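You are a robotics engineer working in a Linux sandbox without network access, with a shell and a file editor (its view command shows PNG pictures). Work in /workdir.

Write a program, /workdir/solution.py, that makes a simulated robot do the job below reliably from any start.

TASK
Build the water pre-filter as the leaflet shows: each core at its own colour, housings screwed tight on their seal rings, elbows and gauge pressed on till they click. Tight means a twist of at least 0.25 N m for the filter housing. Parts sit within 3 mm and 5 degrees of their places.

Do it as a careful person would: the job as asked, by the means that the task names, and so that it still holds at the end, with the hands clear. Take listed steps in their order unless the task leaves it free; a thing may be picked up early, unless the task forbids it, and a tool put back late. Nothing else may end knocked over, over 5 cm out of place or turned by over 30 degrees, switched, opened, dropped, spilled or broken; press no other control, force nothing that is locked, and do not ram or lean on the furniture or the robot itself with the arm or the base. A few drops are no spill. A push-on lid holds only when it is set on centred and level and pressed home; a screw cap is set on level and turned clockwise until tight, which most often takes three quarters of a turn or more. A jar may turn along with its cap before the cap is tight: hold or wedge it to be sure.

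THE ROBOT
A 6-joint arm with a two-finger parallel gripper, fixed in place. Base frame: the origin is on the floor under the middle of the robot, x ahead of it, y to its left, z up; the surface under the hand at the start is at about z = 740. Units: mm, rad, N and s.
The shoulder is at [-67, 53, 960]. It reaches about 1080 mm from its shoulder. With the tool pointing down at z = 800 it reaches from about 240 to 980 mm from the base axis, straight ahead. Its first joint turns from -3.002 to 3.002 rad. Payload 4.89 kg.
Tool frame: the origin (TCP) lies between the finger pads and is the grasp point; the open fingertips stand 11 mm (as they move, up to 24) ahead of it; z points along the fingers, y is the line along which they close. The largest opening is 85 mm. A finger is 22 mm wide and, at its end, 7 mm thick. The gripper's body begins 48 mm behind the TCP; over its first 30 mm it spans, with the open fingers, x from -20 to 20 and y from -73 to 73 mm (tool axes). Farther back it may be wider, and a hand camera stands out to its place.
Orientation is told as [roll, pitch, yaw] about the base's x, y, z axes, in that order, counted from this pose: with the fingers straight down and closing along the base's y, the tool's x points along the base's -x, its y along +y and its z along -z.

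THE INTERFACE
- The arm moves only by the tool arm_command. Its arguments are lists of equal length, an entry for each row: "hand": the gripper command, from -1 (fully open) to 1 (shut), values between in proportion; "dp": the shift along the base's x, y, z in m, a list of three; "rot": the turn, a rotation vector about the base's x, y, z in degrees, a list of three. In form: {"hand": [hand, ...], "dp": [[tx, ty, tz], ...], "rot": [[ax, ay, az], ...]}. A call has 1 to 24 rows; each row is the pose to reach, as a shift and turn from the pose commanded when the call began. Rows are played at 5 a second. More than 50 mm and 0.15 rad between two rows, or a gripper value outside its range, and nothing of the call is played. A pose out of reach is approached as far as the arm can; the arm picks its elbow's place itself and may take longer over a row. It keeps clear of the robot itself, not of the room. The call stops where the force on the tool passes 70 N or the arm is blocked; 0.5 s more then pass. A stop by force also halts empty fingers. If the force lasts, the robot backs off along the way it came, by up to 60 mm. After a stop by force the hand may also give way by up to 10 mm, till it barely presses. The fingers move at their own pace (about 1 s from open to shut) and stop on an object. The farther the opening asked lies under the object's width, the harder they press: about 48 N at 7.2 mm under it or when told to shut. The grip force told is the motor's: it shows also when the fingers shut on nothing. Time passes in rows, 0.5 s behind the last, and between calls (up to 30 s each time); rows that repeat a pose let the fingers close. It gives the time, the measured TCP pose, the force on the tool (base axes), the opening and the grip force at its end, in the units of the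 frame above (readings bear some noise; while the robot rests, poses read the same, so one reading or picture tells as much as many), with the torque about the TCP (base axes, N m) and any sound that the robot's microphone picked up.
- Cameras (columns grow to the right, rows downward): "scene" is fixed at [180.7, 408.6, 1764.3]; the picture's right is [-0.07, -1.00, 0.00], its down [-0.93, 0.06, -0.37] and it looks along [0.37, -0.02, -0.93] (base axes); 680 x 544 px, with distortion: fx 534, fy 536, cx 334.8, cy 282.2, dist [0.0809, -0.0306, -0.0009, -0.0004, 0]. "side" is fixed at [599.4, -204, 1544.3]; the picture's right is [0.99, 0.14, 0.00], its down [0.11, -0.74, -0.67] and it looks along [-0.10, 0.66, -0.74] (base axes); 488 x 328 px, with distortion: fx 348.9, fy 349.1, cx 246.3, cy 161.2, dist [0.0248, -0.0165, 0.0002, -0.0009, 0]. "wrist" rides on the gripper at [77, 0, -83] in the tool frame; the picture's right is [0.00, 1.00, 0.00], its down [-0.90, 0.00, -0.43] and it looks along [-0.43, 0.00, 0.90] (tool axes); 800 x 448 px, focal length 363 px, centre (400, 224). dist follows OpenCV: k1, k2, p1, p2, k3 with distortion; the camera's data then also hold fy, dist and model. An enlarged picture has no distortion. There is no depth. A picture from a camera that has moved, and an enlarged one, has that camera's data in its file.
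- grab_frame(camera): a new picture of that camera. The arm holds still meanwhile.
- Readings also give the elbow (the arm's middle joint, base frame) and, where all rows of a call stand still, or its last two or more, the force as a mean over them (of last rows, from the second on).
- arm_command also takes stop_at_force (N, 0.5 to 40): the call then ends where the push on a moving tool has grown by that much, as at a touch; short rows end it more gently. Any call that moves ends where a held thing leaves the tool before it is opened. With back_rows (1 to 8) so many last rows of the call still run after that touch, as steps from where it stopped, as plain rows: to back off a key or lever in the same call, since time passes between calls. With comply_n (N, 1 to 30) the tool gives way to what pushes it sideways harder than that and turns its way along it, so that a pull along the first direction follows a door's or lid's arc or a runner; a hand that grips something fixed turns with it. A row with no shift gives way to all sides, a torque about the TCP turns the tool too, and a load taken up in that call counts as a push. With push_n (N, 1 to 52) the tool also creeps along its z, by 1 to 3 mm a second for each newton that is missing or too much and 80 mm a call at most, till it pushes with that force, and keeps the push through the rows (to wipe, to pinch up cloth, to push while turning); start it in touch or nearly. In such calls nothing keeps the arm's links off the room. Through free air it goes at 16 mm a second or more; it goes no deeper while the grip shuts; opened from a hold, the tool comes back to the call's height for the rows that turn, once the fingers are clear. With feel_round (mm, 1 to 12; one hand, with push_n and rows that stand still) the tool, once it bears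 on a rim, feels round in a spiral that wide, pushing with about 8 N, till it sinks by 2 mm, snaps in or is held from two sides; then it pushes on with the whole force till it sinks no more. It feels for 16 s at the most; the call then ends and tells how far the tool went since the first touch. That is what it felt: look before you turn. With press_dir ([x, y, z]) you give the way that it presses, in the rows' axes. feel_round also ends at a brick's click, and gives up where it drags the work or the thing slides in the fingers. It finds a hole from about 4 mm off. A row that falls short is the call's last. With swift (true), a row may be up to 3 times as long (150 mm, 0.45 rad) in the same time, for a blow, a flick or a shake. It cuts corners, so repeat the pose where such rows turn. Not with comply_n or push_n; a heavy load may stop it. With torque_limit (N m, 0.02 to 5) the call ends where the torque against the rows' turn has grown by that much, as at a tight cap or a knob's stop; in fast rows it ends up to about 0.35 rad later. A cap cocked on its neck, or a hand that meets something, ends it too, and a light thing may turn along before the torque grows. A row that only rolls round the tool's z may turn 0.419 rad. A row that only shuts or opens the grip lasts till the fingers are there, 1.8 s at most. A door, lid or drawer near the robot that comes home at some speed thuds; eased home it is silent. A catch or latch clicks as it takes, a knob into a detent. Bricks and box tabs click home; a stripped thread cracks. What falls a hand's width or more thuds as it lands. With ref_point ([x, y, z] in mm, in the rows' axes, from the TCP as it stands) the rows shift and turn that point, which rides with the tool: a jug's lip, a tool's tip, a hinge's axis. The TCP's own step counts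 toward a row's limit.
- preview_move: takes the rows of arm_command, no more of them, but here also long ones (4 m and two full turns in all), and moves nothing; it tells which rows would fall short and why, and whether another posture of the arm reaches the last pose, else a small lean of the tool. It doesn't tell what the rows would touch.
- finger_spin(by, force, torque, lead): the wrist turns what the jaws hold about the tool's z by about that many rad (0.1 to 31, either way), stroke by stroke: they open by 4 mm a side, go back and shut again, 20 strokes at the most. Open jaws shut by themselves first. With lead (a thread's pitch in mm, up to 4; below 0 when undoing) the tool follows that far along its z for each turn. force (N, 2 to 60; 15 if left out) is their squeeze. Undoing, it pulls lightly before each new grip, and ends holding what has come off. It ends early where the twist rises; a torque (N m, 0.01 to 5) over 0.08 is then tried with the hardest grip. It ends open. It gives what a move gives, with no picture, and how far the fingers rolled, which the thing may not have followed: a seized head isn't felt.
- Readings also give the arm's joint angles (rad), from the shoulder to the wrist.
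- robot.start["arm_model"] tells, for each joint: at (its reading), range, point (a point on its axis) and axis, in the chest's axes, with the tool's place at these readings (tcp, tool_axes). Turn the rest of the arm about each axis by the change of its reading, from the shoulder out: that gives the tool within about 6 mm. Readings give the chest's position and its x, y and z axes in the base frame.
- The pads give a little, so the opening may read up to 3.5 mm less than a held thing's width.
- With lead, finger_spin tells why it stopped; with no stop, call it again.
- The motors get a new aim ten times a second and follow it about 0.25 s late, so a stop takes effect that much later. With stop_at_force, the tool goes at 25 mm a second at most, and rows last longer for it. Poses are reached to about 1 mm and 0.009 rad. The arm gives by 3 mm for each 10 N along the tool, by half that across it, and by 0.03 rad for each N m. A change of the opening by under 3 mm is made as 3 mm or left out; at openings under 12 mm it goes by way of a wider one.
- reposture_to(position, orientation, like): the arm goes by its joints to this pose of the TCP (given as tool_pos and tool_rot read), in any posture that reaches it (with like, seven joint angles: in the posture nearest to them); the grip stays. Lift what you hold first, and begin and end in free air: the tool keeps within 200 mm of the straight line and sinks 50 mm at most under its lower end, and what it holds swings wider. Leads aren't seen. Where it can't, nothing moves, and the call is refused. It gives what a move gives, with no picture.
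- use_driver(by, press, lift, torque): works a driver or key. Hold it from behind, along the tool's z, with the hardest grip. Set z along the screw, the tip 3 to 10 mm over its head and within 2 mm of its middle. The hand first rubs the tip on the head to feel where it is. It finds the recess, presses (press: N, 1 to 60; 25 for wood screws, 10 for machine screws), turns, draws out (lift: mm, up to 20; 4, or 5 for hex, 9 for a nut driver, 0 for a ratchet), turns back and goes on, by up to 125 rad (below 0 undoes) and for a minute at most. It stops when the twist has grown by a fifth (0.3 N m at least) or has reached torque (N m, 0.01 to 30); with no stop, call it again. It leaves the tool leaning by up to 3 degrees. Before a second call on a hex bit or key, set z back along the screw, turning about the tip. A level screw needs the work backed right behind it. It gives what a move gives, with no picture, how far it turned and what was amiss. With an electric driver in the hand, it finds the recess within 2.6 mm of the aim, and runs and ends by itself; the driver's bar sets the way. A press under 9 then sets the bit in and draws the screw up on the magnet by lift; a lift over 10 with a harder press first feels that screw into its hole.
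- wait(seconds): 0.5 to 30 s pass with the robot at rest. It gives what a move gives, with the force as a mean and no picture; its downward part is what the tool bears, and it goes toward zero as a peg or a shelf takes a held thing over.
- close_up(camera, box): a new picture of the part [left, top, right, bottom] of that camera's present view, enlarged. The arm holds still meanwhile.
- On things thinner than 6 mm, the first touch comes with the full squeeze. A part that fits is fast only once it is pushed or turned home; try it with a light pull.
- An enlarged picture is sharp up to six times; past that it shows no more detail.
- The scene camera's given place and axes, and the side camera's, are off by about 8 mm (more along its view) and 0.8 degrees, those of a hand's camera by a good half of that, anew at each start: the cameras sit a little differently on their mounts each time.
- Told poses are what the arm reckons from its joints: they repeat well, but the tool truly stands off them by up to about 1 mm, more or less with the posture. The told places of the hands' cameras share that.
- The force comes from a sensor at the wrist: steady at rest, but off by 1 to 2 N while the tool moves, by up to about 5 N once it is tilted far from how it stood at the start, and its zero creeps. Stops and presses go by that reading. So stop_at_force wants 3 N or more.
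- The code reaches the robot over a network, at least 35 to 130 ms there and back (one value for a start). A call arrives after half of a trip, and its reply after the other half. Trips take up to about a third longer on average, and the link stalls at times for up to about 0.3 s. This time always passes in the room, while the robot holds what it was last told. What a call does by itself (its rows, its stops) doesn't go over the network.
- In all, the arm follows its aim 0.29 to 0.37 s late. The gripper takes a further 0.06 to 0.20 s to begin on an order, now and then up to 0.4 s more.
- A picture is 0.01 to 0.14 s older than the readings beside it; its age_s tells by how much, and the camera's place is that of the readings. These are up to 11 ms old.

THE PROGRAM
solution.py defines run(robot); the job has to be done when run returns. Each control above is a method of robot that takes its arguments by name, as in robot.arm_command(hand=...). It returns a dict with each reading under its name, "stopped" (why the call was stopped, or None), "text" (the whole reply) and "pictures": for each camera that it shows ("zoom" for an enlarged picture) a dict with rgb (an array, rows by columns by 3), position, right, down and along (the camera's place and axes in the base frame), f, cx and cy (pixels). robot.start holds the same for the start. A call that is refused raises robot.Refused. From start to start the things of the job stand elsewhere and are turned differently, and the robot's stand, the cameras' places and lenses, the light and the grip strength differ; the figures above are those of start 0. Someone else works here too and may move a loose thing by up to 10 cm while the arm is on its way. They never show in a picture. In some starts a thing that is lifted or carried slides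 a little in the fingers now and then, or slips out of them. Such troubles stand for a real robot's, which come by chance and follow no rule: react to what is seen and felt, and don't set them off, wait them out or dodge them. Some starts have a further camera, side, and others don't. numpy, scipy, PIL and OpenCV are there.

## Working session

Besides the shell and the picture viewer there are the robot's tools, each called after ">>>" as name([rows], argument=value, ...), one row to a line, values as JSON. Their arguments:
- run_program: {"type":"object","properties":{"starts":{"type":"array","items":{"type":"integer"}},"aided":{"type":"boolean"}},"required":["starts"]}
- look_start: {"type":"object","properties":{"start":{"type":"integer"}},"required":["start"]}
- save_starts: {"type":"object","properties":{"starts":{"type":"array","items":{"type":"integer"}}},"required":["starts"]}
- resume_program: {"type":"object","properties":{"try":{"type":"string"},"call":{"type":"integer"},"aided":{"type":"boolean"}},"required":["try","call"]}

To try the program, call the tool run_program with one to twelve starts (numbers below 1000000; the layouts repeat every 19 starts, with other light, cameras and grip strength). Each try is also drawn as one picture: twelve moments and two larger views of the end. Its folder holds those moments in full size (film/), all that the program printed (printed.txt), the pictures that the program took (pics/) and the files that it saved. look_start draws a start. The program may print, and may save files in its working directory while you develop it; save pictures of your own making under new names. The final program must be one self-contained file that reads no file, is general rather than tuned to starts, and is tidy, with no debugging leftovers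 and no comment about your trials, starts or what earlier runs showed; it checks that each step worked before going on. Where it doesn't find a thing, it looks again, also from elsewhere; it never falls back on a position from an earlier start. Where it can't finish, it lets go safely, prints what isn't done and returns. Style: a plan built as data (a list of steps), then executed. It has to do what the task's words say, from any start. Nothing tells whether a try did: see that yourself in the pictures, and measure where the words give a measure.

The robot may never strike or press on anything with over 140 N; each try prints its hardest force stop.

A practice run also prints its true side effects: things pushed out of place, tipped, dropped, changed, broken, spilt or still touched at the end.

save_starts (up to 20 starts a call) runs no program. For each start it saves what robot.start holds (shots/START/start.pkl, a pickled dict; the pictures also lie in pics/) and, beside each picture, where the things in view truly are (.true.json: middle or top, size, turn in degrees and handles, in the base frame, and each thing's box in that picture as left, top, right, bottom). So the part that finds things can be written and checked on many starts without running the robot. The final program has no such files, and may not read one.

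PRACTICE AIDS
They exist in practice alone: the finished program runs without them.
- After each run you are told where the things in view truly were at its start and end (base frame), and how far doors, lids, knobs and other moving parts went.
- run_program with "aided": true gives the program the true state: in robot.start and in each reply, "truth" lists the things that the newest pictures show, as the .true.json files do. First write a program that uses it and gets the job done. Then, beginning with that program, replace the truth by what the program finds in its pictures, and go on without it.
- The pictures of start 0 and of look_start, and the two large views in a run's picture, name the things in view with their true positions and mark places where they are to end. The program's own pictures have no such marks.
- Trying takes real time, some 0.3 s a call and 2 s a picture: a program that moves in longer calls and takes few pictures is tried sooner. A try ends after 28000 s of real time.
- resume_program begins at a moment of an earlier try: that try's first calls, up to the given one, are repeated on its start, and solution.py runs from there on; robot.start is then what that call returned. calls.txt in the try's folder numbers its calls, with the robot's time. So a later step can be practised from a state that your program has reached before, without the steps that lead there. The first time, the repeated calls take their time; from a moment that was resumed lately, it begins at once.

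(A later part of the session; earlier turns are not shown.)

View /workdir/v/a.png

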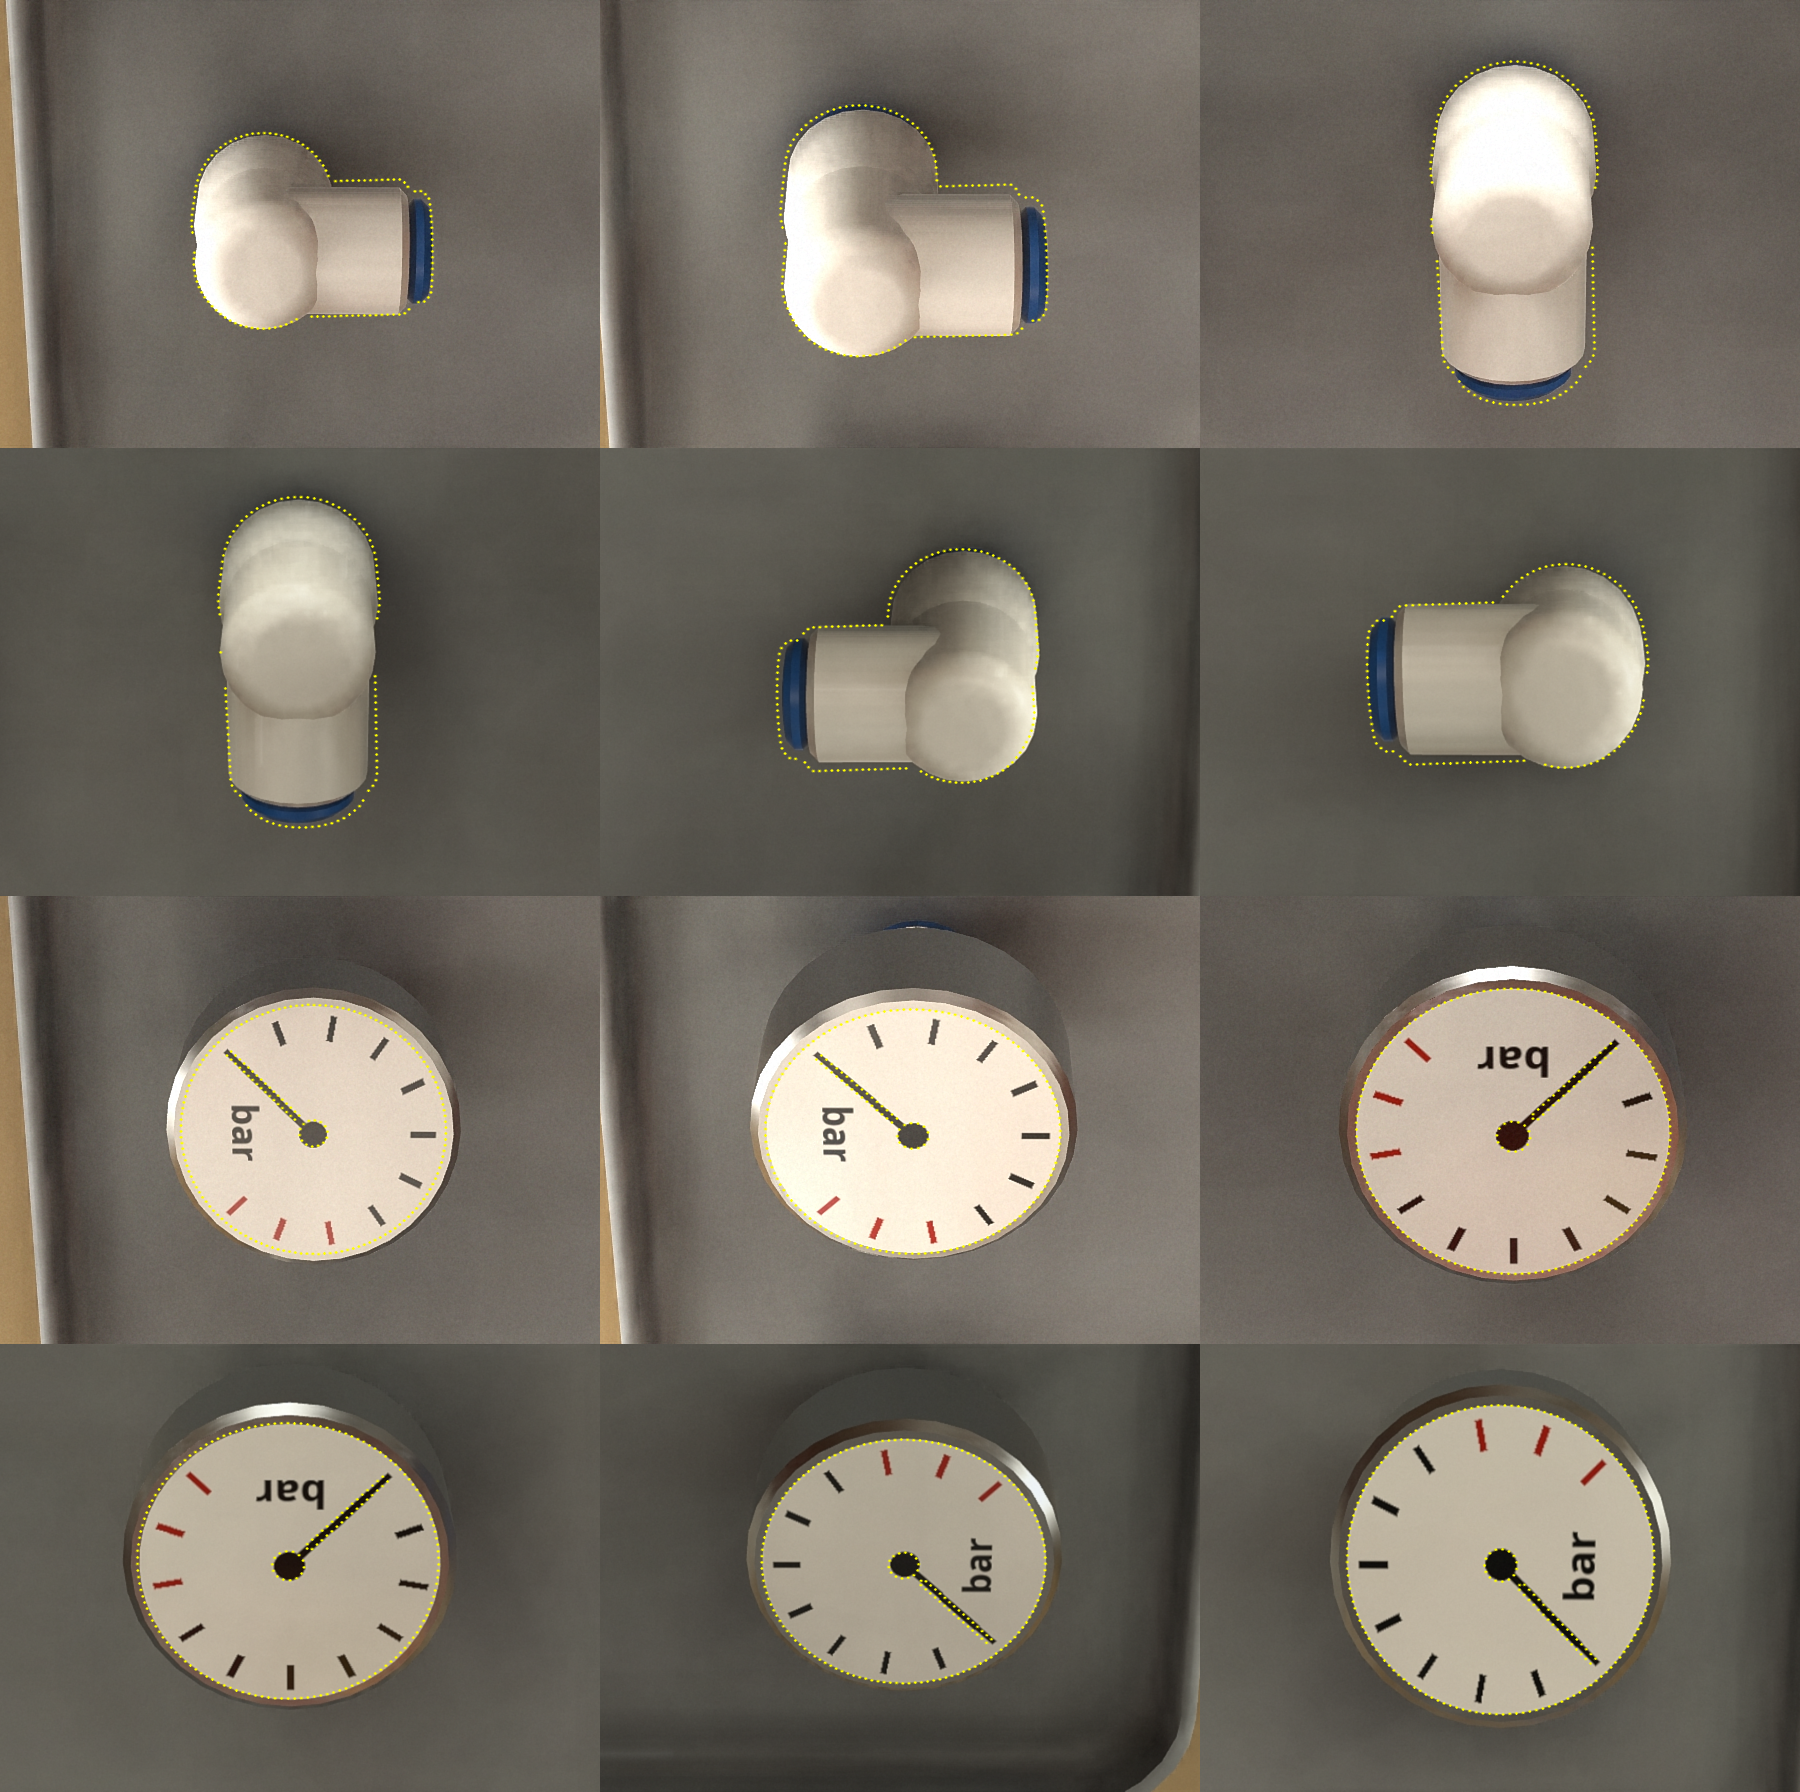

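```bash
cd /workdir && ls && ls src dev runs && cat dev/build.sh && cat src/a_head.py src/b_shapes.py
```

```text
__pycache__
dev
pics
runs
shots
solution.py
src
start0
v
dev:
base.py
build.sh
dims.py
lib.py
m1.py
m2.py
m3.py
m4.py
m5.py
m6.py
mont.py
t1.py
t2.py
t3.py
t4.py
t5.py
t6.py
t7.py
tk.py
x16.py
x_data.py

runs:
002_start16
003_start16
004_start16
004_start3
005_start16
006_start16
007_start16
008_start16
009_start16
010_start16
012_start13
012_start17
012_start5
012_start7
013_start17
013_start5
013_start7
014_start5
014_start7

src:
a_head.py
b_shapes.py
c_vision.py
d_arm.py
e_cell.py
#!/bin/bash
# build.sh [extra files...]
cd /workdir; cat src/[a-y]_*.py "$@" > solution.py; python -m py_compile solution.py
"""Builds the water pre-filter: rings, cores, housings, elbows and gauge go onto the manifold.

Lengths are in mm, angles in degrees, forces in N and twists in N m. Every part is found by
fitting its outline to camera pictures: on its tray, again in the fingers, and at last in its place.
"""
import copy
import math
from dataclasses import dataclass, field, replace

import cv2
import numpy as np
from scipy.ndimage import map_coordinates, maximum_filter
from scipy.optimize import least_squares
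from scipy.spatial.transform import Rotation

TABLE = 740.0
UP = np.array([0.0, 0.0, 1.0])


class Trouble(Exception):
    """A step did not work."""


def wrap(angle):
    return (angle + 180.0) % 360.0 - 180.0


def heading(yaw):
    return np.array([math.cos(math.radians(yaw)), math.sin(math.radians(yaw)), 0.0])


def about_z(yaw):
    return Rotation.from_euler("z", yaw, degrees=True)


def at_height(point, z):
    return np.array([point[0], point[1], z], float)


def apart(a, b):
    """The level distance between two points."""
    return math.hypot(a[0] - b[0], a[1] - b[1])


@dataclass
class Pose:
    pos: np.ndarray
    rot: Rotation

    def __call__(self, points):
        return self.rot.apply(np.array(points, float)) + self.pos

    def __mul__(self, other):
        return Pose(self(other.pos), self.rot * other.rot)

    def inverse(self):
        return Pose(-self.rot.inv().apply(self.pos), self.rot.inv())

    def moved(self, change, pivot=(0, 0, 0)):
        """Shifted by change[:3] and turned by change[3:] about a point of its own."""
        rot = Rotation.from_rotvec(change[3:6], degrees=True) * self.rot
        return Pose(self(pivot) + change[:3] - rot.apply(np.array(pivot, float)), rot)

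    @property
    def yaw(self):
        x = self.rot.apply([1, 0, 0])
        return math.degrees(math.atan2(x[1], x[0]))

    @property
    def tilt(self):
        return math.degrees(math.acos(np.clip(self.rot.apply(UP)[2], -1, 1)))


def upright(pos, yaw=0.0):
    return Pose(np.array(pos, float), about_z(yaw))


# ---------------------------------------------------------------------------- shapes

# The colour that rises from the inside of an edge to its outside, as weights of red, green, blue.
ANY = (0.0, 0.0, 0.0)
BLUER, LESS_BLUE, LESS_RED = (-1.0, 0.0, 1.0), (1.5, 0.0, -1.5), (-1.0, 1.0, 0.0)
LIGHTER, DARKER = (0.33, 0.33, 0.33), (-0.33, -0.33, -0.33)


def circle(radius, z, x=0.0, y=0.0, count=48):
    angles = np.arange(count) * 2 * np.pi / count
    return np.column_stack([x + radius * np.cos(angles), y + radius * np.sin(angles), np.full(count, z)])


def lathe(profile, x=0.0, y=0.0):
    """The points of a turned solid, from pairs of radius and height."""
    return np.vstack([circle(radius, z, x, y) for radius, z in profile])


def box(xs, ys, zs):
    return np.array([(x, y, z) for x in xs for y in ys for z in zs], float)


@dataclass
class Shape:
    """Convex solids and flat marks, each as (points, colour change at its edge)."""
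    solids: list
    marks: list = field(default_factory=list)
    spacing: float = 1.5

    @property
    def points(self):
        return np.vstack([points for points, _ in self.solids + self.marks])

    @property
    def middle(self):
        return UP * self.points[:, 2].max() / 2


BOSSES = {"white": -82.0, "orange": 0.0, "black": 82.0}
NIPPLES = {"IN": (-143.0, 0.0), "OUT": (143.0, 0.0), "GAUGE": (-138.0, -46.0)}
LABEL_Y, DECK = -49.0, 22.0
RING_SEAT, HOUSING_SEAT, BOSS_TOP, SPIGOT_TOP = 34.0, 39.0, 48.0, 68.0
NIPPLE_SEAT, NIPPLE_TOP = 28.0, 42.0

MANIFOLD = Shape(
    [(lathe(profile, x, y), BLUER) for x, y in NIPPLES.values()
     for profile in ([(11, 22), (11, 27), (10, 28)], [(4.7, 28), (4.7, 41.3), (4.0, 42)])],
    [(box((x - 25, x + 25), (LABEL_Y - 11, LABEL_Y + 11), [DECK]), BLUER) for x in BOSSES.values()], 2.0)
BOSS = [lathe([(33, 22), (33, 32)]), lathe([(23.2, 32), (23.2, 48)]), lathe([(5.8, 48), (5.8, 68)])]
RING = Shape([(lathe([(27.2, 0), (28.2, 1.3), (28.2, 3.7), (27.2, 5)]), LESS_RED)])
CORE = Shape([(lathe([(17, 0), (18, 1), (18, 84), (17, 85)]), ANY)], [(circle(6.6, 84.5), LIGHTER)])
HOUSING = Shape([(lathe([(28.5, 0), (28.5, 14), (27.8, 88), (27.5, 98), (25, 101)]), LESS_BLUE)], spacing=2.0)
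ELBOW = Shape([(lathe([(9, 2.5), (10, 3.5), (10, 14), (9, 16)]), ANY),
               (lathe([(9, 14), (9, 30), (8.2, 32.6), (6, 34)]), ANY),
               (lathe([(9, 0), (9, 18.7), (8.3, 19.5)])[:, [0, 2, 1]] + 25 * UP, ANY),
               (lathe([(7.4, 19.5), (7.4, 21.5), (6.6, 22.3)])[:, [0, 2, 1]] + 25 * UP, ANY),
               (lathe([(6.6, 0), (7.4, 0.8), (7.4, 2.5)]), ANY)], spacing=0.8)
NEEDLE = about_z(-137).apply(box((3, 15), (-0.4, 0.4), [36]))
GAUGE = Shape([], [(circle(17, 36), DARKER), (circle(1.8, 36), LIGHTER), (NEEDLE, LIGHTER)], 0.8)
```

```bash
cd /workdir && cat src/c_vision.py
```

```text
# ---------------------------------------------------------------------------- vision

class View:
    """A picture, the place of its camera, and the solids known to hide things in it."""

    def __init__(self, picture, mount=(0.0,) * 6, hiders=()):
        self.rgb = picture["rgb"].astype(np.float32)
        self.smooth = cv2.GaussianBlur(self.rgb, (0, 0), 0.8)
        axes = np.column_stack([picture["right"], picture["down"], picture["along"]])
        self.told = Pose(np.array(picture["position"], float), Rotation.from_matrix(axes))
        self.focal = np.array([picture["f"], picture.get("fy", picture["f"])])
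        self.centre = np.array([picture["cx"], picture["cy"]]) - 0.5
        self.dist = picture.get("dist")
        self.size = np.array(self.rgb.shape[1::-1])
        self.hiders = list(hiders)
        self.set_mount(mount)

    def set_mount(self, mount):
        """Corrects the told place of the camera by a shift and a turn in its own axes."""
        camera = self.told * upright((0, 0, 0)).moved(np.array(mount))
        self.origin, self.axes = camera.pos, camera.rot.as_matrix()

    def project(self, points):
        local = (np.asarray(points, float) - self.origin) @ self.axes
        flat = local[..., :2] / np.maximum(local[..., 2:], 5.0)
        if self.dist is not None:
            r2 = np.minimum((flat ** 2).sum(-1, keepdims=True), 1.5)
            flat = flat * (1 + self.dist[0] * r2 + self.dist[1] * r2 ** 2)
        return flat * self.focal + self.centre

    def scale(self, point):
        """Pixels for each mm at a point."""
        return self.focal[0] / max((point - self.origin) @ self.axes[:, 2], 5.0)

    def inside(self, pixels, margin=0.0):
        return ((pixels >= margin) & (pixels <= self.size - 1 - margin)).all(-1)

    def unhidden(self, pixels, solids, margin=2):
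        cover = np.zeros(self.size[::-1], np.uint8)
        for points in solids:
            hull = cv2.convexHull(np.clip(np.round(self.project(points)), -5000, 5000).astype(np.int32))
            cv2.fillConvexPoly(cover, hull, 1)
        cover = cv2.dilate(cover, np.ones((2 * margin + 1,) * 2, np.uint8))
        spots = np.clip(np.round(pixels).astype(int), 0, self.size - 1)
        return self.inside(pixels, 2) & (cover[spots[..., 1], spots[..., 0]] == 0)

    def sample(self, pixels, image=None):
        flat = pixels.reshape(-1, pixels.shape[-2], 2).astype(np.float32)
        image = self.smooth if image is None else image
        values = cv2.remap(image, flat, None, cv2.INTER_LINEAR, borderMode=cv2.BORDER_REPLICATE)
        return values.reshape(pixels.shape[:-1] + (3,))

    def colour(self, points):
        return np.median(self.sample(self.project(points)), axis=0)

    def plan(self, grid, z):
        """The picture laid flat onto a grid of level points at one height, and where it is valid."""
        pixels = self.project(grid + UP * z)
        return self.sample(pixels), self.unhidden(pixels, self.hiders)

    def grid(self, step):
        """Level points that cover what the picture shows of the table within the arm's reach."""
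        corners = (box((0, self.size[0]), (0, self.size[1]), [0])[:, :2] - self.centre) / self.focal
        rays = np.column_stack([corners, np.ones(4)]) @ self.axes.T
        hits = self.origin + rays * (self.origin[2] - TABLE) / np.maximum(-rays[:, 2:], 0.3)
        low, high = np.clip(hits.min(0) - 60, -1100, 900), np.clip(hits.max(0) + 60, -900, 1100)
        xs, ys = np.meshgrid(np.arange(low[0], high[0], step), np.arange(low[1], high[1], step))
        return np.dstack([xs, ys, np.zeros_like(xs)])


def contour(shape, pose, view):
    """The visible edge points of a shape, with their outward directions and colour changes."""
    step = max(shape.spacing * view.scale(pose(shape.middle)), 1.5)
    solids = [pose(points) for points, _ in shape.solids]
    found = []
    for index, (points, cue) in enumerate(shape.solids + shape.marks):
        pixels = view.project(pose(points))
        order = cv2.convexHull(pixels.astype(np.float32), returnPoints=False)[:, 0]
        order = np.append(order, order[0])
        sides = np.diff(pixels[order], axis=0)
        lengths = np.maximum(np.linalg.norm(sides, axis=1), 1e-6)
        along = np.append(0, np.cumsum(lengths))
        stops = np.linspace(0, along[-1], int(np.clip(along[-1] / step, 6, 400)), endpoint=False) + 0.01
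        side = np.minimum(np.searchsorted(along, stops) - 1, len(sides) - 1)
        normals = sides[side][:, ::-1] * [1, -1] / lengths[side, None]
        edge = np.column_stack([np.interp(stops, along, points[order, axis]) for axis in range(3)])
        others = solids[:index] + solids[index + 1:] if index < len(solids) else []
        seen = view.unhidden(view.project(pose(edge)), view.hiders + others)
        found.append(np.hstack([edge, normals, np.tile(cue, (len(edge), 1))])[seen])
    found = np.vstack(found)
    return found[:, :3], found[:, 3:5], found[:, 5:]


def contrast(inner, outer, cues):
    """How much the colour changes the expected way across an edge, relative to the light there."""
    change = outer - inner
    rise = np.where(cues.any(-1), (change * cues).sum(-1), np.linalg.norm(change, axis=-1) * 0.58)
    return rise / ((inner + outer).mean(-1) / 2 + 25)


def find_edges(view, pixels, normals, cues, reach):
    """The best edge along each normal, within a reach in pixels."""
    offsets = np.arange(-math.ceil(reach) - 2, math.ceil(reach) + 2.1, 0.5)
    values = view.sample(pixels[:, None] + normals[:, None] * offsets[:, None])
    rise = contrast(values[:, :-6], values[:, 6:], cues[:, None])
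    linear = rise * ((values[:, :-6] + values[:, 6:]).mean(-1) / 2 + 25)
    offsets = offsets[4:-4]
    peaks = (linear[:, 1:-1] >= linear[:, :-2]) & (linear[:, 1:-1] > linear[:, 2:]) & (rise[:, 1:-1] > 0.05)
    merit = peaks * np.sqrt(np.clip(rise[:, 1:-1], 0, 0.5)) * np.exp(-0.5 * (offsets / reach) ** 2)
    best, rows = merit.argmax(1), np.arange(len(pixels))
    before, peak, after = (linear[rows, best + i] for i in range(3))
    fine = np.clip(0.25 * (before - after) / np.minimum(before - 2 * peak + after, -1e-6), -0.5, 0.5)
    return pixels + normals * (offsets[best] + fine)[:, None], merit[rows, best] > 0


def slide(shape, pose, view, radius, yaws=(0.0,), lifts=(0.0,)):
    """The pose nearby, on a coarse grid, at which the outline meets most edges."""
    middle = pose(shape.middle)
    scale = view.scale(middle)
    step = max(radius / 12, 1.0 / scale, 0.5)
    image = cv2.GaussianBlur(view.rgb, (0, 0), max(0.5 * step * scale, 0.8))
    ticks = np.arange(-math.ceil(radius / step), math.ceil(radius / step) + 1) * step
    shifts = box(ticks, ticks, [0])
    moves = view.project(middle + shifts) - view.project(middle)
    best, best_merit = pose, 0.0
    for yaw in yaws:
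        for lift in lifts:
            trial = pose.moved(np.array([0, 0, lift, 0, 0, yaw]))
            points, normals, cues = contour(replace(shape, spacing=2 * shape.spacing), trial, view)
            if len(points) < 8:
                continue
            pixels, across = view.project(trial(points)) + moves[:, None], normals * step * scale
            rise = contrast(view.sample(pixels - across, image), view.sample(pixels + across, image), cues)
            merit = (np.tanh(np.maximum(rise, 0) / 0.25) * view.inside(pixels)).mean(1)
            if merit.max() > best_merit:
                best, best_merit = Pose(trial.pos + shifts[merit.argmax()], trial.rot), merit.max()
    return best


def fit(shape, pose, views, slack, reaches=(2.5, 1.2, 0.7, 0.7), mount=None):
    """Pulls a shape onto the edges in some views; slack is how far its six coordinates may stray.

    Returns the pose and the share of the outline that lies on edges. A mount, if given, is fitted too.
    """
    slack = np.array(slack, float)
    if mount is not None:
        slack = np.append(slack, [10, 10, 10, 1, 1, 1])
    change, support, pivot = np.zeros(len(slack)), 0.0, shape.middle
    first_mount = None if mount is None else mount.copy()

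    def misses(scaled):
        placed = pose.moved(scaled * slack, pivot)
        if mount is not None:
            mount[:] = first_mount + (scaled * slack)[6:]
            for view in views:
                view.set_mount(mount)
        return np.concatenate([((view.project(placed(points)) - edges) * normals).sum(1) / unit
                               for view, points, normals, edges, unit in matches])

    def costs(scaled):
        miss = misses(scaled)
        return np.append(np.sign(miss) * np.sqrt(np.log1p(miss ** 2)) * 0.5, scaled)

    for reach in reaches:
        placed, matches, total = pose.moved(change * slack, pivot), [], 0
        for view in views:
            points, normals, cues = contour(shape, placed, view)
            if len(points) == 0:
                continue
            pixel_reach = max(reach * view.scale(placed(points).mean(0)), 1.5)
            edges, good = find_edges(view, view.project(placed(points)), normals, cues, pixel_reach)
            matches.append((view, points[good], normals[good], edges[good], pixel_reach / 3))
            total += len(points)
        if sum(len(match[1]) for match in matches) < 12:
            return pose, 0.0
        matches = [match for match in matches if len(match[1])]
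        change = least_squares(costs, change, method="lm", xtol=1e-4, ftol=1e-4, max_nfev=150).x
        support = (np.abs(misses(change)) < 2).sum() / max(total, 30)
    return pose.moved(change * slack, pivot), support


def whiteness(rgb):
    return np.log(rgb.min(-1) + 10)


def blueness(rgb):
    return (rgb[..., 2] - rgb[..., 0]) / (rgb[..., 2] + rgb[..., 0] + 20)


def warmth(rgb):
    return (rgb[..., 1] - rgb[..., 2]) / (rgb[..., 1] + rgb[..., 2] + 20)


def redness(rgb):
    return np.clip((rgb[..., 0] - rgb[..., 1]) / (rgb[..., 0] + rgb[..., 1] + 20) - warmth(rgb), 0, 0.3)


def tint(rgb):
    """The blue of clear plastic; the deep blue of the manifold does not count."""
    blue = blueness(rgb)
    return np.where(blue > 0.35, -1, blue)


def find_manifold(view):
    """The rough pose of the manifold from its blue body and its three labels, with a merit."""
    step = 4.0
    grid = view.grid(step)
    rgb, valid = view.plan(grid, TABLE + DECK)
    blue = np.clip((blueness(rgb) - 0.18) / 0.12, 0, 1) * valid
    orange = np.clip((-blueness(rgb) - 0.35) / 0.15, 0, 1) * valid
    deck_light = np.median(rgb[blue > 0.9].max(-1)) if (blue > 0.9).any() else 255
    light = np.clip(np.log((rgb.max(-1) + 10) / (deck_light + 10)), -0.5, 0.3) * (1 - blue) * valid
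    ticks = np.arange(-50, 51) * step
    cells = np.dstack(np.meshgrid(ticks, ticks) + (np.zeros((101, 101)),)).reshape(-1, 3)
    best = (0.0, None)
    for yaw in range(0, 360, 5):
        x, y, _ = about_z(-yaw).apply(cells).T.reshape(3, 101, 101)
        labels = [(abs(x - at) < 23) & (abs(y - LABEL_Y) < 10) for at in BOSSES.values()]
        body = (abs(x) < 156) & (abs(y + 11) < 50) & ~np.any(labels, axis=0)
        rim = (abs(x) < 185) & (abs(y + 11) < 85) & ~((abs(x) < 165) & (abs(y + 11) < 65))
        white, middle, black, body, rim = (mask / mask.sum() for mask in labels + [body, rim])
        merit = sum(cv2.filter2D(image.astype(np.float32), -1, kernel.astype(np.float32),
                                 borderType=cv2.BORDER_CONSTANT) for image, kernel in
                    [(blue, body - rim - 0.1 * (white + middle + black)), (orange, 0.2 * middle),
                     (light, 0.25 * (white - black))])
        if merit.max() > best[0]:
            best = (merit.max(), upright(grid.reshape(-1, 3)[merit.argmax()] + UP * TABLE, yaw))
    return best


def spots(view, signature, count):
    """Likely places of a part, best first: where its colour stands out from the surroundings.

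    A signature lists the colour, circles (radius, height) on the part, groups of circles off it
    with the share of each group that must be clear, and the least contrast.
    """
    channel, on, offs, least = signature
    step = 2.0
    grid = view.grid(step)
    plans = {}

    def probes(circles):
        found = []
        for radius, z in circles:
            if z not in plans:
                rgb, valid = view.plan(grid, TABLE + z)
                plans[z] = np.where(valid, cv2.blur(channel(rgb), (2, 2)), np.nan)
            shifts = np.round(circle(radius, 0, count=12)[:, 1::-1] / step).astype(int)
            found += [np.roll(plans[z], shift, axis=(0, 1)) for shift in shifts]
        return np.array(found)

    def ranked(values, share):
        return np.sort(values, axis=0)[int(share * (len(values) - 1))]

    merit = ranked(np.nan_to_num(probes(on), nan=-9), 0.2)
    merit -= np.max([ranked(np.nan_to_num(probes(circles), nan=9), share) for circles, share in offs], axis=0)
    merit = cv2.GaussianBlur(np.maximum(merit, 0), (0, 0), 0.8)
    peaks = (merit == maximum_filter(merit, 15)) & (merit > least)
    return list(grid[peaks][np.argsort(-merit[peaks])[:count]])
```

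```bash
cd /workdir && cat src/d_arm.py src/e_cell.py && cat dev/lib.py dev/x_data.py
```

```text
# ---------------------------------------------------------------------------- arm

# A hand pose is unturned when the fingers point down and close along y; the camera then sits at -x.
CAMERA = np.array([-77.0, 0.0, 83.0])
FULL_OPENING = 85.0
WRIST_RANGE = 171.0
CREEP = 0.4


def hand_pose(pos, yaw, pitch=0.0):
    return Pose(np.array(pos, float), Rotation.from_euler("yz", [pitch, yaw], degrees=True))


def tip_length(opening):
    """How far the fingertips stand ahead of the grasp point."""
    return float(np.interp(opening, [7, 28, 40, 56, 70, 85], [24.1, 23.4, 22.2, 19.7, 16.3, 11.0]))


def finger_solids(opening):
    """Convex solids around the pads and their links, in the hand's frame."""
    half, tip = opening / 2, -tip_length(opening)
    parts = [box((-11, 11), (half, half + 7.5), (tip, tip + 38)),
             box((-8, 8), (half + 7, half + 13.5), (tip + 6, tip + 45)),
             np.vstack([box((-14, 14), (half + 2, half + 18), [tip + 38]), box((-20, 20), (8, half + 36), [50])])]
    return [points * [1, side, 1] for points in parts for side in (-1, 1)]


class Arm:
    """Moves the hand and keeps the latest readings."""

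    def __init__(self, robot):
        self.robot = robot
        model = robot.start["arm_model"]
        self.pivot = np.array(model["point"][0])
        self.offset = np.dot(np.array(model["tcp"]) - self.pivot, model["axis"][1])
        self.read(robot.start)
        self.aim = self.pose
        self.width = min(self.opening, FULL_OPENING)

    def read(self, reply):
        self.reply = reply
        self.pose = Pose(np.array(reply["tool_pos"], float), Rotation.from_euler("xyz", reply["tool_rot"]))
        self.force = np.array(reply.get("mean force") or reply["ft_force"], float)
        self.twist = reply["ft_torque"][2]
        self.opening = reply["opening"]
        self.squeeze = reply["grasp_force"]
        return reply

    def bearing(self, pos):
        """The hand's yaw at a place when the wrist is in the middle of its range."""
        x, y, _ = pos - self.pivot
        return math.degrees(math.atan2(y, x) - math.asin(self.offset / max(math.hypot(x, y), 200)))

    def wrist(self, pose):
        return wrap(pose.yaw - self.bearing(pose.pos))

    def play(self, poses, **options):
        """Plays poses as rows and keeps track of the commanded pose. True if the call was stopped."""
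        start = self.aim
        reply = self.read(self.robot.arm_command(
            hand=[1 - 2 * self.width / FULL_OPENING] * len(poses),
            dp=[((pose.pos - start.pos) / 1000).tolist() for pose in poses],
            rot=[(pose.rot * start.rot.inv()).as_rotvec(degrees=True).tolist() for pose in poses], **options))
        self.aim = poses[-1]
        if reply["stopped"] and "row's line" in reply["text"]:
            way = poses[-1].pos - poses[0].pos if len(poses) > 1 else poses[0].pos - start.pos
            short = np.dot(self.aim.pos - self.pose.pos, way) / max(np.dot(way, way), 1e-6)
            self.aim = Pose(self.aim.pos - short * way, self.aim.rot)
        elif reply["stopped"] or "out of reach" in reply["text"]:
            self.aim = self.pose
        return bool(reply["stopped"])

    def path(self, goal, step, turn=7.0):
        """Poses on an eased straight line to the goal, along which the wrist stays in its range."""
        start = self.aim
        wrists = np.array([self.wrist(start), self.wrist(goal)])
        leans = np.array([(about_z(-pose.yaw) * pose.rot).as_rotvec(degrees=True) for pose in (start, goal)])
        swing = abs(wrists[1] - wrists[0] + wrap(self.bearing(goal.pos) - self.bearing(start.pos)))
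        swing += np.linalg.norm(leans[1] - leans[0])
        count = math.ceil(max(np.linalg.norm(goal.pos - start.pos) / step, swing / turn, 1))
        paces = np.array([1 / 3, 2 / 3] + [1] * (count - 1) + [2 / 3, 1 / 3] if count > 1 and step > 10 else [1] * count)
        poses = []
        for share in np.cumsum(paces) / paces.sum():
            pos = start.pos + share * (goal.pos - start.pos)
            yaw = self.bearing(pos) + wrists[0] + share * (wrists[1] - wrists[0])
            lean = Rotation.from_rotvec(leans[0] + share * (leans[1] - leans[0]), degrees=True)
            poses.append(Pose(pos, about_z(yaw) * lean))
        return poses

    def glide(self, goal, step, **options):
        """Goes straight towards a pose. True if it was stopped on the way."""
        poses = self.path(goal, step)
        return any(self.play(poses[i:i + 24], **options) for i in range(0, len(poses), 24))

    def move(self, goal, step=36.0):
        """Goes to a pose through free air."""
        for _ in range(2):
            if not self.glide(goal, step) or "left the tool" not in self.reply["text"]:
                break
        if np.linalg.norm(self.pose.pos - goal.pos) > 6 or (self.pose.rot * goal.rot.inv()).magnitude() > 0.06:
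            raise Trouble(f"the arm did not reach {goal.pos.round()}: {self.reply['stopped'] or 'out of reach'}")

    def rise(self, z, step=36.0):
        if self.aim.pos[2] < z - 0.5:
            self.move(Pose(at_height(self.aim.pos, z), self.aim.rot), step)

    def travel(self, goal, z):
        """Goes to a pose by way of a safe height."""
        self.rise(z)
        self.move(Pose(at_height(goal.pos, max(z, goal.pos[2])), goal.rot))
        if goal.pos[2] < z - 0.5:
            self.move(goal)

    def lower(self, z, step=5.0, force=5.0):
        """Goes down to a height unless something is felt. True if something was."""
        depth = self.pose.pos[2] - z
        return depth > 0.1 and self.glide(Pose(self.aim.pos - UP * depth, self.aim.rot), step, stop_at_force=force)

    def align(self, goal, tolerance=0.3):
        """Brings the measured pose over a goal, keeping its height."""
        for _ in range(5):
            miss = at_height(goal.pos - self.pose.pos, 0)
            turn = goal.rot * self.pose.rot.inv()
            if np.linalg.norm(miss) < tolerance and turn.magnitude() < 0.01:
                break
            if turn.magnitude() < 0.006:
                turn = Rotation.identity()
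            self.glide(Pose(self.aim.pos + miss, turn * self.aim.rot), 8.0)

    def grip(self, width):
        self.width = float(np.clip(width, 0, FULL_OPENING))
        self.play([self.aim])

    def fingers(self):
        return [self.pose(points) for points in finger_solids(self.opening)]


# ---------------------------------------------------------------------------- looking

LEVEL = (12, 12, 0.5, 0.1, 0.1, 5)


class Eyes:
    """Takes pictures and keeps track of the manifold."""

    def __init__(self, robot, arm):
        self.robot, self.arm = robot, arm
        self.lens = View(robot.start["pictures"]["wrist"])
        self.camera = arm.pose.inverse() * self.lens.told
        self.mount = np.zeros(6)
        self.manifold = None
        self.mounted = [points + [x, 0, 0] for x in BOSSES.values() for points in BOSS]

    def look(self, at=None):
        """A picture from the wrist, enlarged around some points if they are given."""
        if at is None:
            picture = self.robot.grab_frame(camera="wrist")["pictures"]["wrist"]
        else:
            self.lens.told = self.arm.pose * self.camera
            self.lens.set_mount(self.mount)
            pixels, size = self.lens.project(at), self.lens.size
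            half = size / 2 * np.clip((np.ptp(pixels, axis=0) / size).max(), 0.2, 1)
            middle = np.clip((pixels.min(0) + pixels.max(0)) / 2, half, size - half)
            frame = [int(round(edge)) for edge in (*(middle - half), *(middle + half))]
            picture = self.robot.close_up(camera="wrist", box=frame)["pictures"]["zoom"]
        view = View(picture, self.mount)
        self.arm.pose = view.told * self.camera.inverse()
        view.hiders = self.arm.fingers()
        return view

    def look_scene(self):
        return View(self.robot.grab_frame(camera="scene")["pictures"]["scene"])

    def behind_mounted(self, view, manifold, held=()):
        """The same view, with what stands on the manifold counted as hiding things."""
        view = copy.copy(view)
        view.hiders = view.hiders + [manifold(points) for points in self.mounted] + list(held)
        return view

    def match_manifold(self, view, guess, radius, held=()):
        view = self.behind_mounted(view, guess, held)
        if radius:
            guess = slide(MANIFOLD, guess, view, radius, (0, -2, 2, -4, 4))
        return fit(MANIFOLD, guess, [view], LEVEL)

    def calibrate(self):
        """Finds how the wrist camera truly sits, from views of the manifold with the wrist turned."""
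        for _ in range(3):
            views, places = [], []
            for wrist, z in ((-135, 210), (-45, 135), (45, 210), (135, 135)):
                middle = self.manifold((0, -35, DECK))
                yaw = self.arm.bearing(middle) + wrist
                ahead = -CAMERA[0] - 0.3 * (z + CAMERA[2] - DECK)
                self.arm.travel(hand_pose(at_height(middle + ahead * heading(yaw), TABLE + z), yaw), TABLE + z)
                view = self.look()
                merit, rough = find_manifold(view)
                if merit < 0.4:
                    break
                view = self.behind_mounted(view, rough)
                rough = slide(MANIFOLD, rough, view, 14, (-4, -2, 0, 2, 4), range(-18, 19, 6))
                place, support = fit(MANIFOLD, rough, [view], (12, 12, 12, 1, 1, 5), (5, 2.5, 1.2, 1))
                print('  view', merit, support, place.pos)
                if support > 0.5:
                    self.manifold = upright(at_height(place.pos, TABLE), place.yaw)
                    views.append(view)
                    places.append(place.pos)
            if len(views) < 4:
                continue
            origin = self.manifold.pos
            turns = np.vstack([np.hstack([np.eye(3)[:, :2], -view.axes]) for view in views])
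            guess = np.linalg.lstsq(turns, (np.array(places) - origin).ravel(), rcond=None)[0]
            mount = self.mount + np.append(guess[2:], np.zeros(3))
            for view in views:
                view.set_mount(mount)
            start = upright(origin + at_height(guess, 0), self.manifold.yaw)
            place, support = fit(MANIFOLD, start, views, (12, 12, 0.01, 0.01, 0.01, 5), (4, 2, 1, 1), mount)
            print('calib', mount, place.pos, place.yaw, support)
            if support > 0.8:
                self.mount, self.manifold = mount, place
                return
        raise Trouble("the wrist camera could not be calibrated on the manifold")

import glob,pickle,json,sys,time
for _f in sorted(glob.glob('/workdir/src/[a-y]_*.py')):
    exec(compile(open(_f).read(),_f,'exec'))
np.set_printoptions(precision=2, suppress=True, linewidth=170)
def load(n):
    d = pickle.load(open(n + '.pkl', 'rb')); d['rgb'] = cv2.imread(n + '.png')[:, :, ::-1].copy(); return d
def draw(view, items, k=1):
    im=cv2.resize(view.rgb[:,:,::-1].astype(np.uint8),None,fx=k,fy=k,interpolation=cv2.INTER_CUBIC)
    for shape,pose,col in items:
        P,N,C=contour(shape,pose,view)
        if len(P):
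          for u in view.project(pose(P)): cv2.circle(im,tuple(np.round(((u+.5)*k-.5)*16).astype(int)),12,col,-1,cv2.LINE_AA,4)
    return im
def tile(ims,cols,out,sc=1):
    h=max(i.shape[0] for i in ims); w=max(i.shape[1] for i in ims); L=[]
    for i in ims:
        c=np.zeros((h,w,3),np.uint8); c[:i.shape[0],:i.shape[1]]=i; L.append(cv2.resize(c,None,fx=sc,fy=sc,interpolation=cv2.INTER_AREA) if sc!=1 else c)
    while len(L)%cols: L.append(np.zeros_like(L[0]))
    cv2.imwrite(out,np.vstack([np.hstack(L[i:i+cols]) for i in range(0,len(L),cols)]))
def label(im,t):
    cv2.putText(im,t,(4,16),0,.55,(0,0,0),3); cv2.putText(im,t,(4,16),0,.55,(0,255,255),1); return im
def truth(s):
    T={}
    for k in (s%19,s%19+19):
      for c in ('scene','side','wrist'):
        for t in json.load(open(f'/workdir/shots/{k}/pics/000_{c}.true.json'))['things']: T[(t['name'],tuple(t['centre']))]=t
    return list(T.values())
def loadj(n):
    d = json.load(open(n + '.json')); d['rgb'] = cv2.imread(n + '.png')[:, :, ::-1].copy(); return d
def loadv(n):
    v=View.__new__(View); d=pickle.load(open(n+'.vw','rb')); v.__dict__.update(d)
    v.told=Pose(d['told'][0],Rotation.from_quat(d['told'][1]))
    v.rgb=cv2.imread(n+'.png')[:,:,::-1].astype(np.float32); v.smooth=cv2.GaussianBlur(v.rgb,(0,0),.8); return v
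def outline(im,view,solids,col=(0,255,0)):
    for P in solids: cv2.polylines(im,[cv2.convexHull(np.clip(view.project(P),-5000,5000).round().astype(np.int32))],True,col,1)
    return im
import pickle, builtins
_log = open('log.txt', 'w', buffering=1)
def print(*a): builtins.print(*a, file=_log)
np.set_printoptions(precision=2, suppress=True, linewidth=170)
def keep(name, view, extra=None):
    cv2.imwrite(name + '.png', view.rgb[:, :, ::-1].astype(np.uint8))
    d = {k: v for k, v in view.__dict__.items() if k not in ('rgb', 'smooth', 'told')}
    d['told'] = (view.told.pos, view.told.rot.as_quat()); d['extra'] = extra
    pickle.dump(d, open(name + '.vw', 'wb'))
class Spy:
    def __init__(s, r): s.r = r; s.start = r.start; s.Refused = r.Refused; s.last = None
    def __getattr__(s, n):
        def f(**k):
            o = getattr(s.r, n)(**k)
            if o.get('pictures'): s.last = o.get('truth'); s.keys = list(o)
            return o
        return f
def run(robot):
    robot = Spy(robot)
    arm = Arm(robot); eyes = Eyes(robot, arm)
    T = robot.start['truth']
    merit, eyes.manifold = max((find_manifold(View(p)) for p in robot.start['pictures'].values()), key=lambda r: r[0])
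    eyes.calibrate()
    print([t for t in T if 'manif' in t['name']])
    M = eyes.manifold; print(robot.keys)
    az = math.degrees(math.atan2(M.pos[1], M.pos[0])); r = math.hypot(*M.pos[:2])
    for k, da in enumerate((22, -22)):
        arm.travel(hand_pose(at_height(heading(az + da) * (r - 20), 1080), az + da), 1000)
        keep(f'survey{k}', eyes.look(), robot.last)
        T = T + robot.last
    for kind, shape in (('ring', RING), ('orange', CORE), ('black', CORE), ('filter housing', HOUSING), ('elbow', ELBOW), ('gauge', GAUGE)):
        t = min([t for t in T if kind in t['name'] and 'tray' not in t['name']], key=lambda t: math.hypot(*t['centre'][:2]))
        P = upright(at_height(t['centre'], t['foot_top_z'][0]), t['yaw'])
        if kind == 'elbow': P.pos -= 4.5 * heading(t['yaw'] + 90)
        for k, (dy, z, ahead) in enumerate(((0, 915, 0), (0, 870, -40), (90, 875, 0), (180, 875, -30), (180, 890, 40)) if kind != 'black' else ((90, 915, 0), (90, 870, 0))):
            yaw = t['yaw'] + dy
            arm.travel(hand_pose(at_height(P.pos + ahead * heading(yaw), z), yaw), 890)
            print(kind, 'miss', arm.pose.pos - arm.aim.pos, np.degrees((arm.pose.rot * arm.aim.rot.inv()).as_rotvec()))
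            c = P(shape.points).mean(0)
            keep(f'{kind[-7:]}{k}', eyes.look(c + (P(shape.points) - c) * 1.3), (P.pos, P.yaw, arm.pose.pos, arm.pose.rot.as_quat()))
            if k == 2:
                g = Pose(arm.pose.pos + [0.9, -0.6, 0], arm.aim.rot); c0 = arm.reply['clock']
                arm.align(g); print('align', arm.pose.pos - g.pos, arm.aim.pos - g.pos, arm.reply['clock'] - c0)
                for _ in range(3):
                    arm.lower(arm.pose.pos[2] - 3, CREEP); print('  lower', arm.pose.pos - g.pos, arm.aim.pos - g.pos)
    arm.rise(1000)
```

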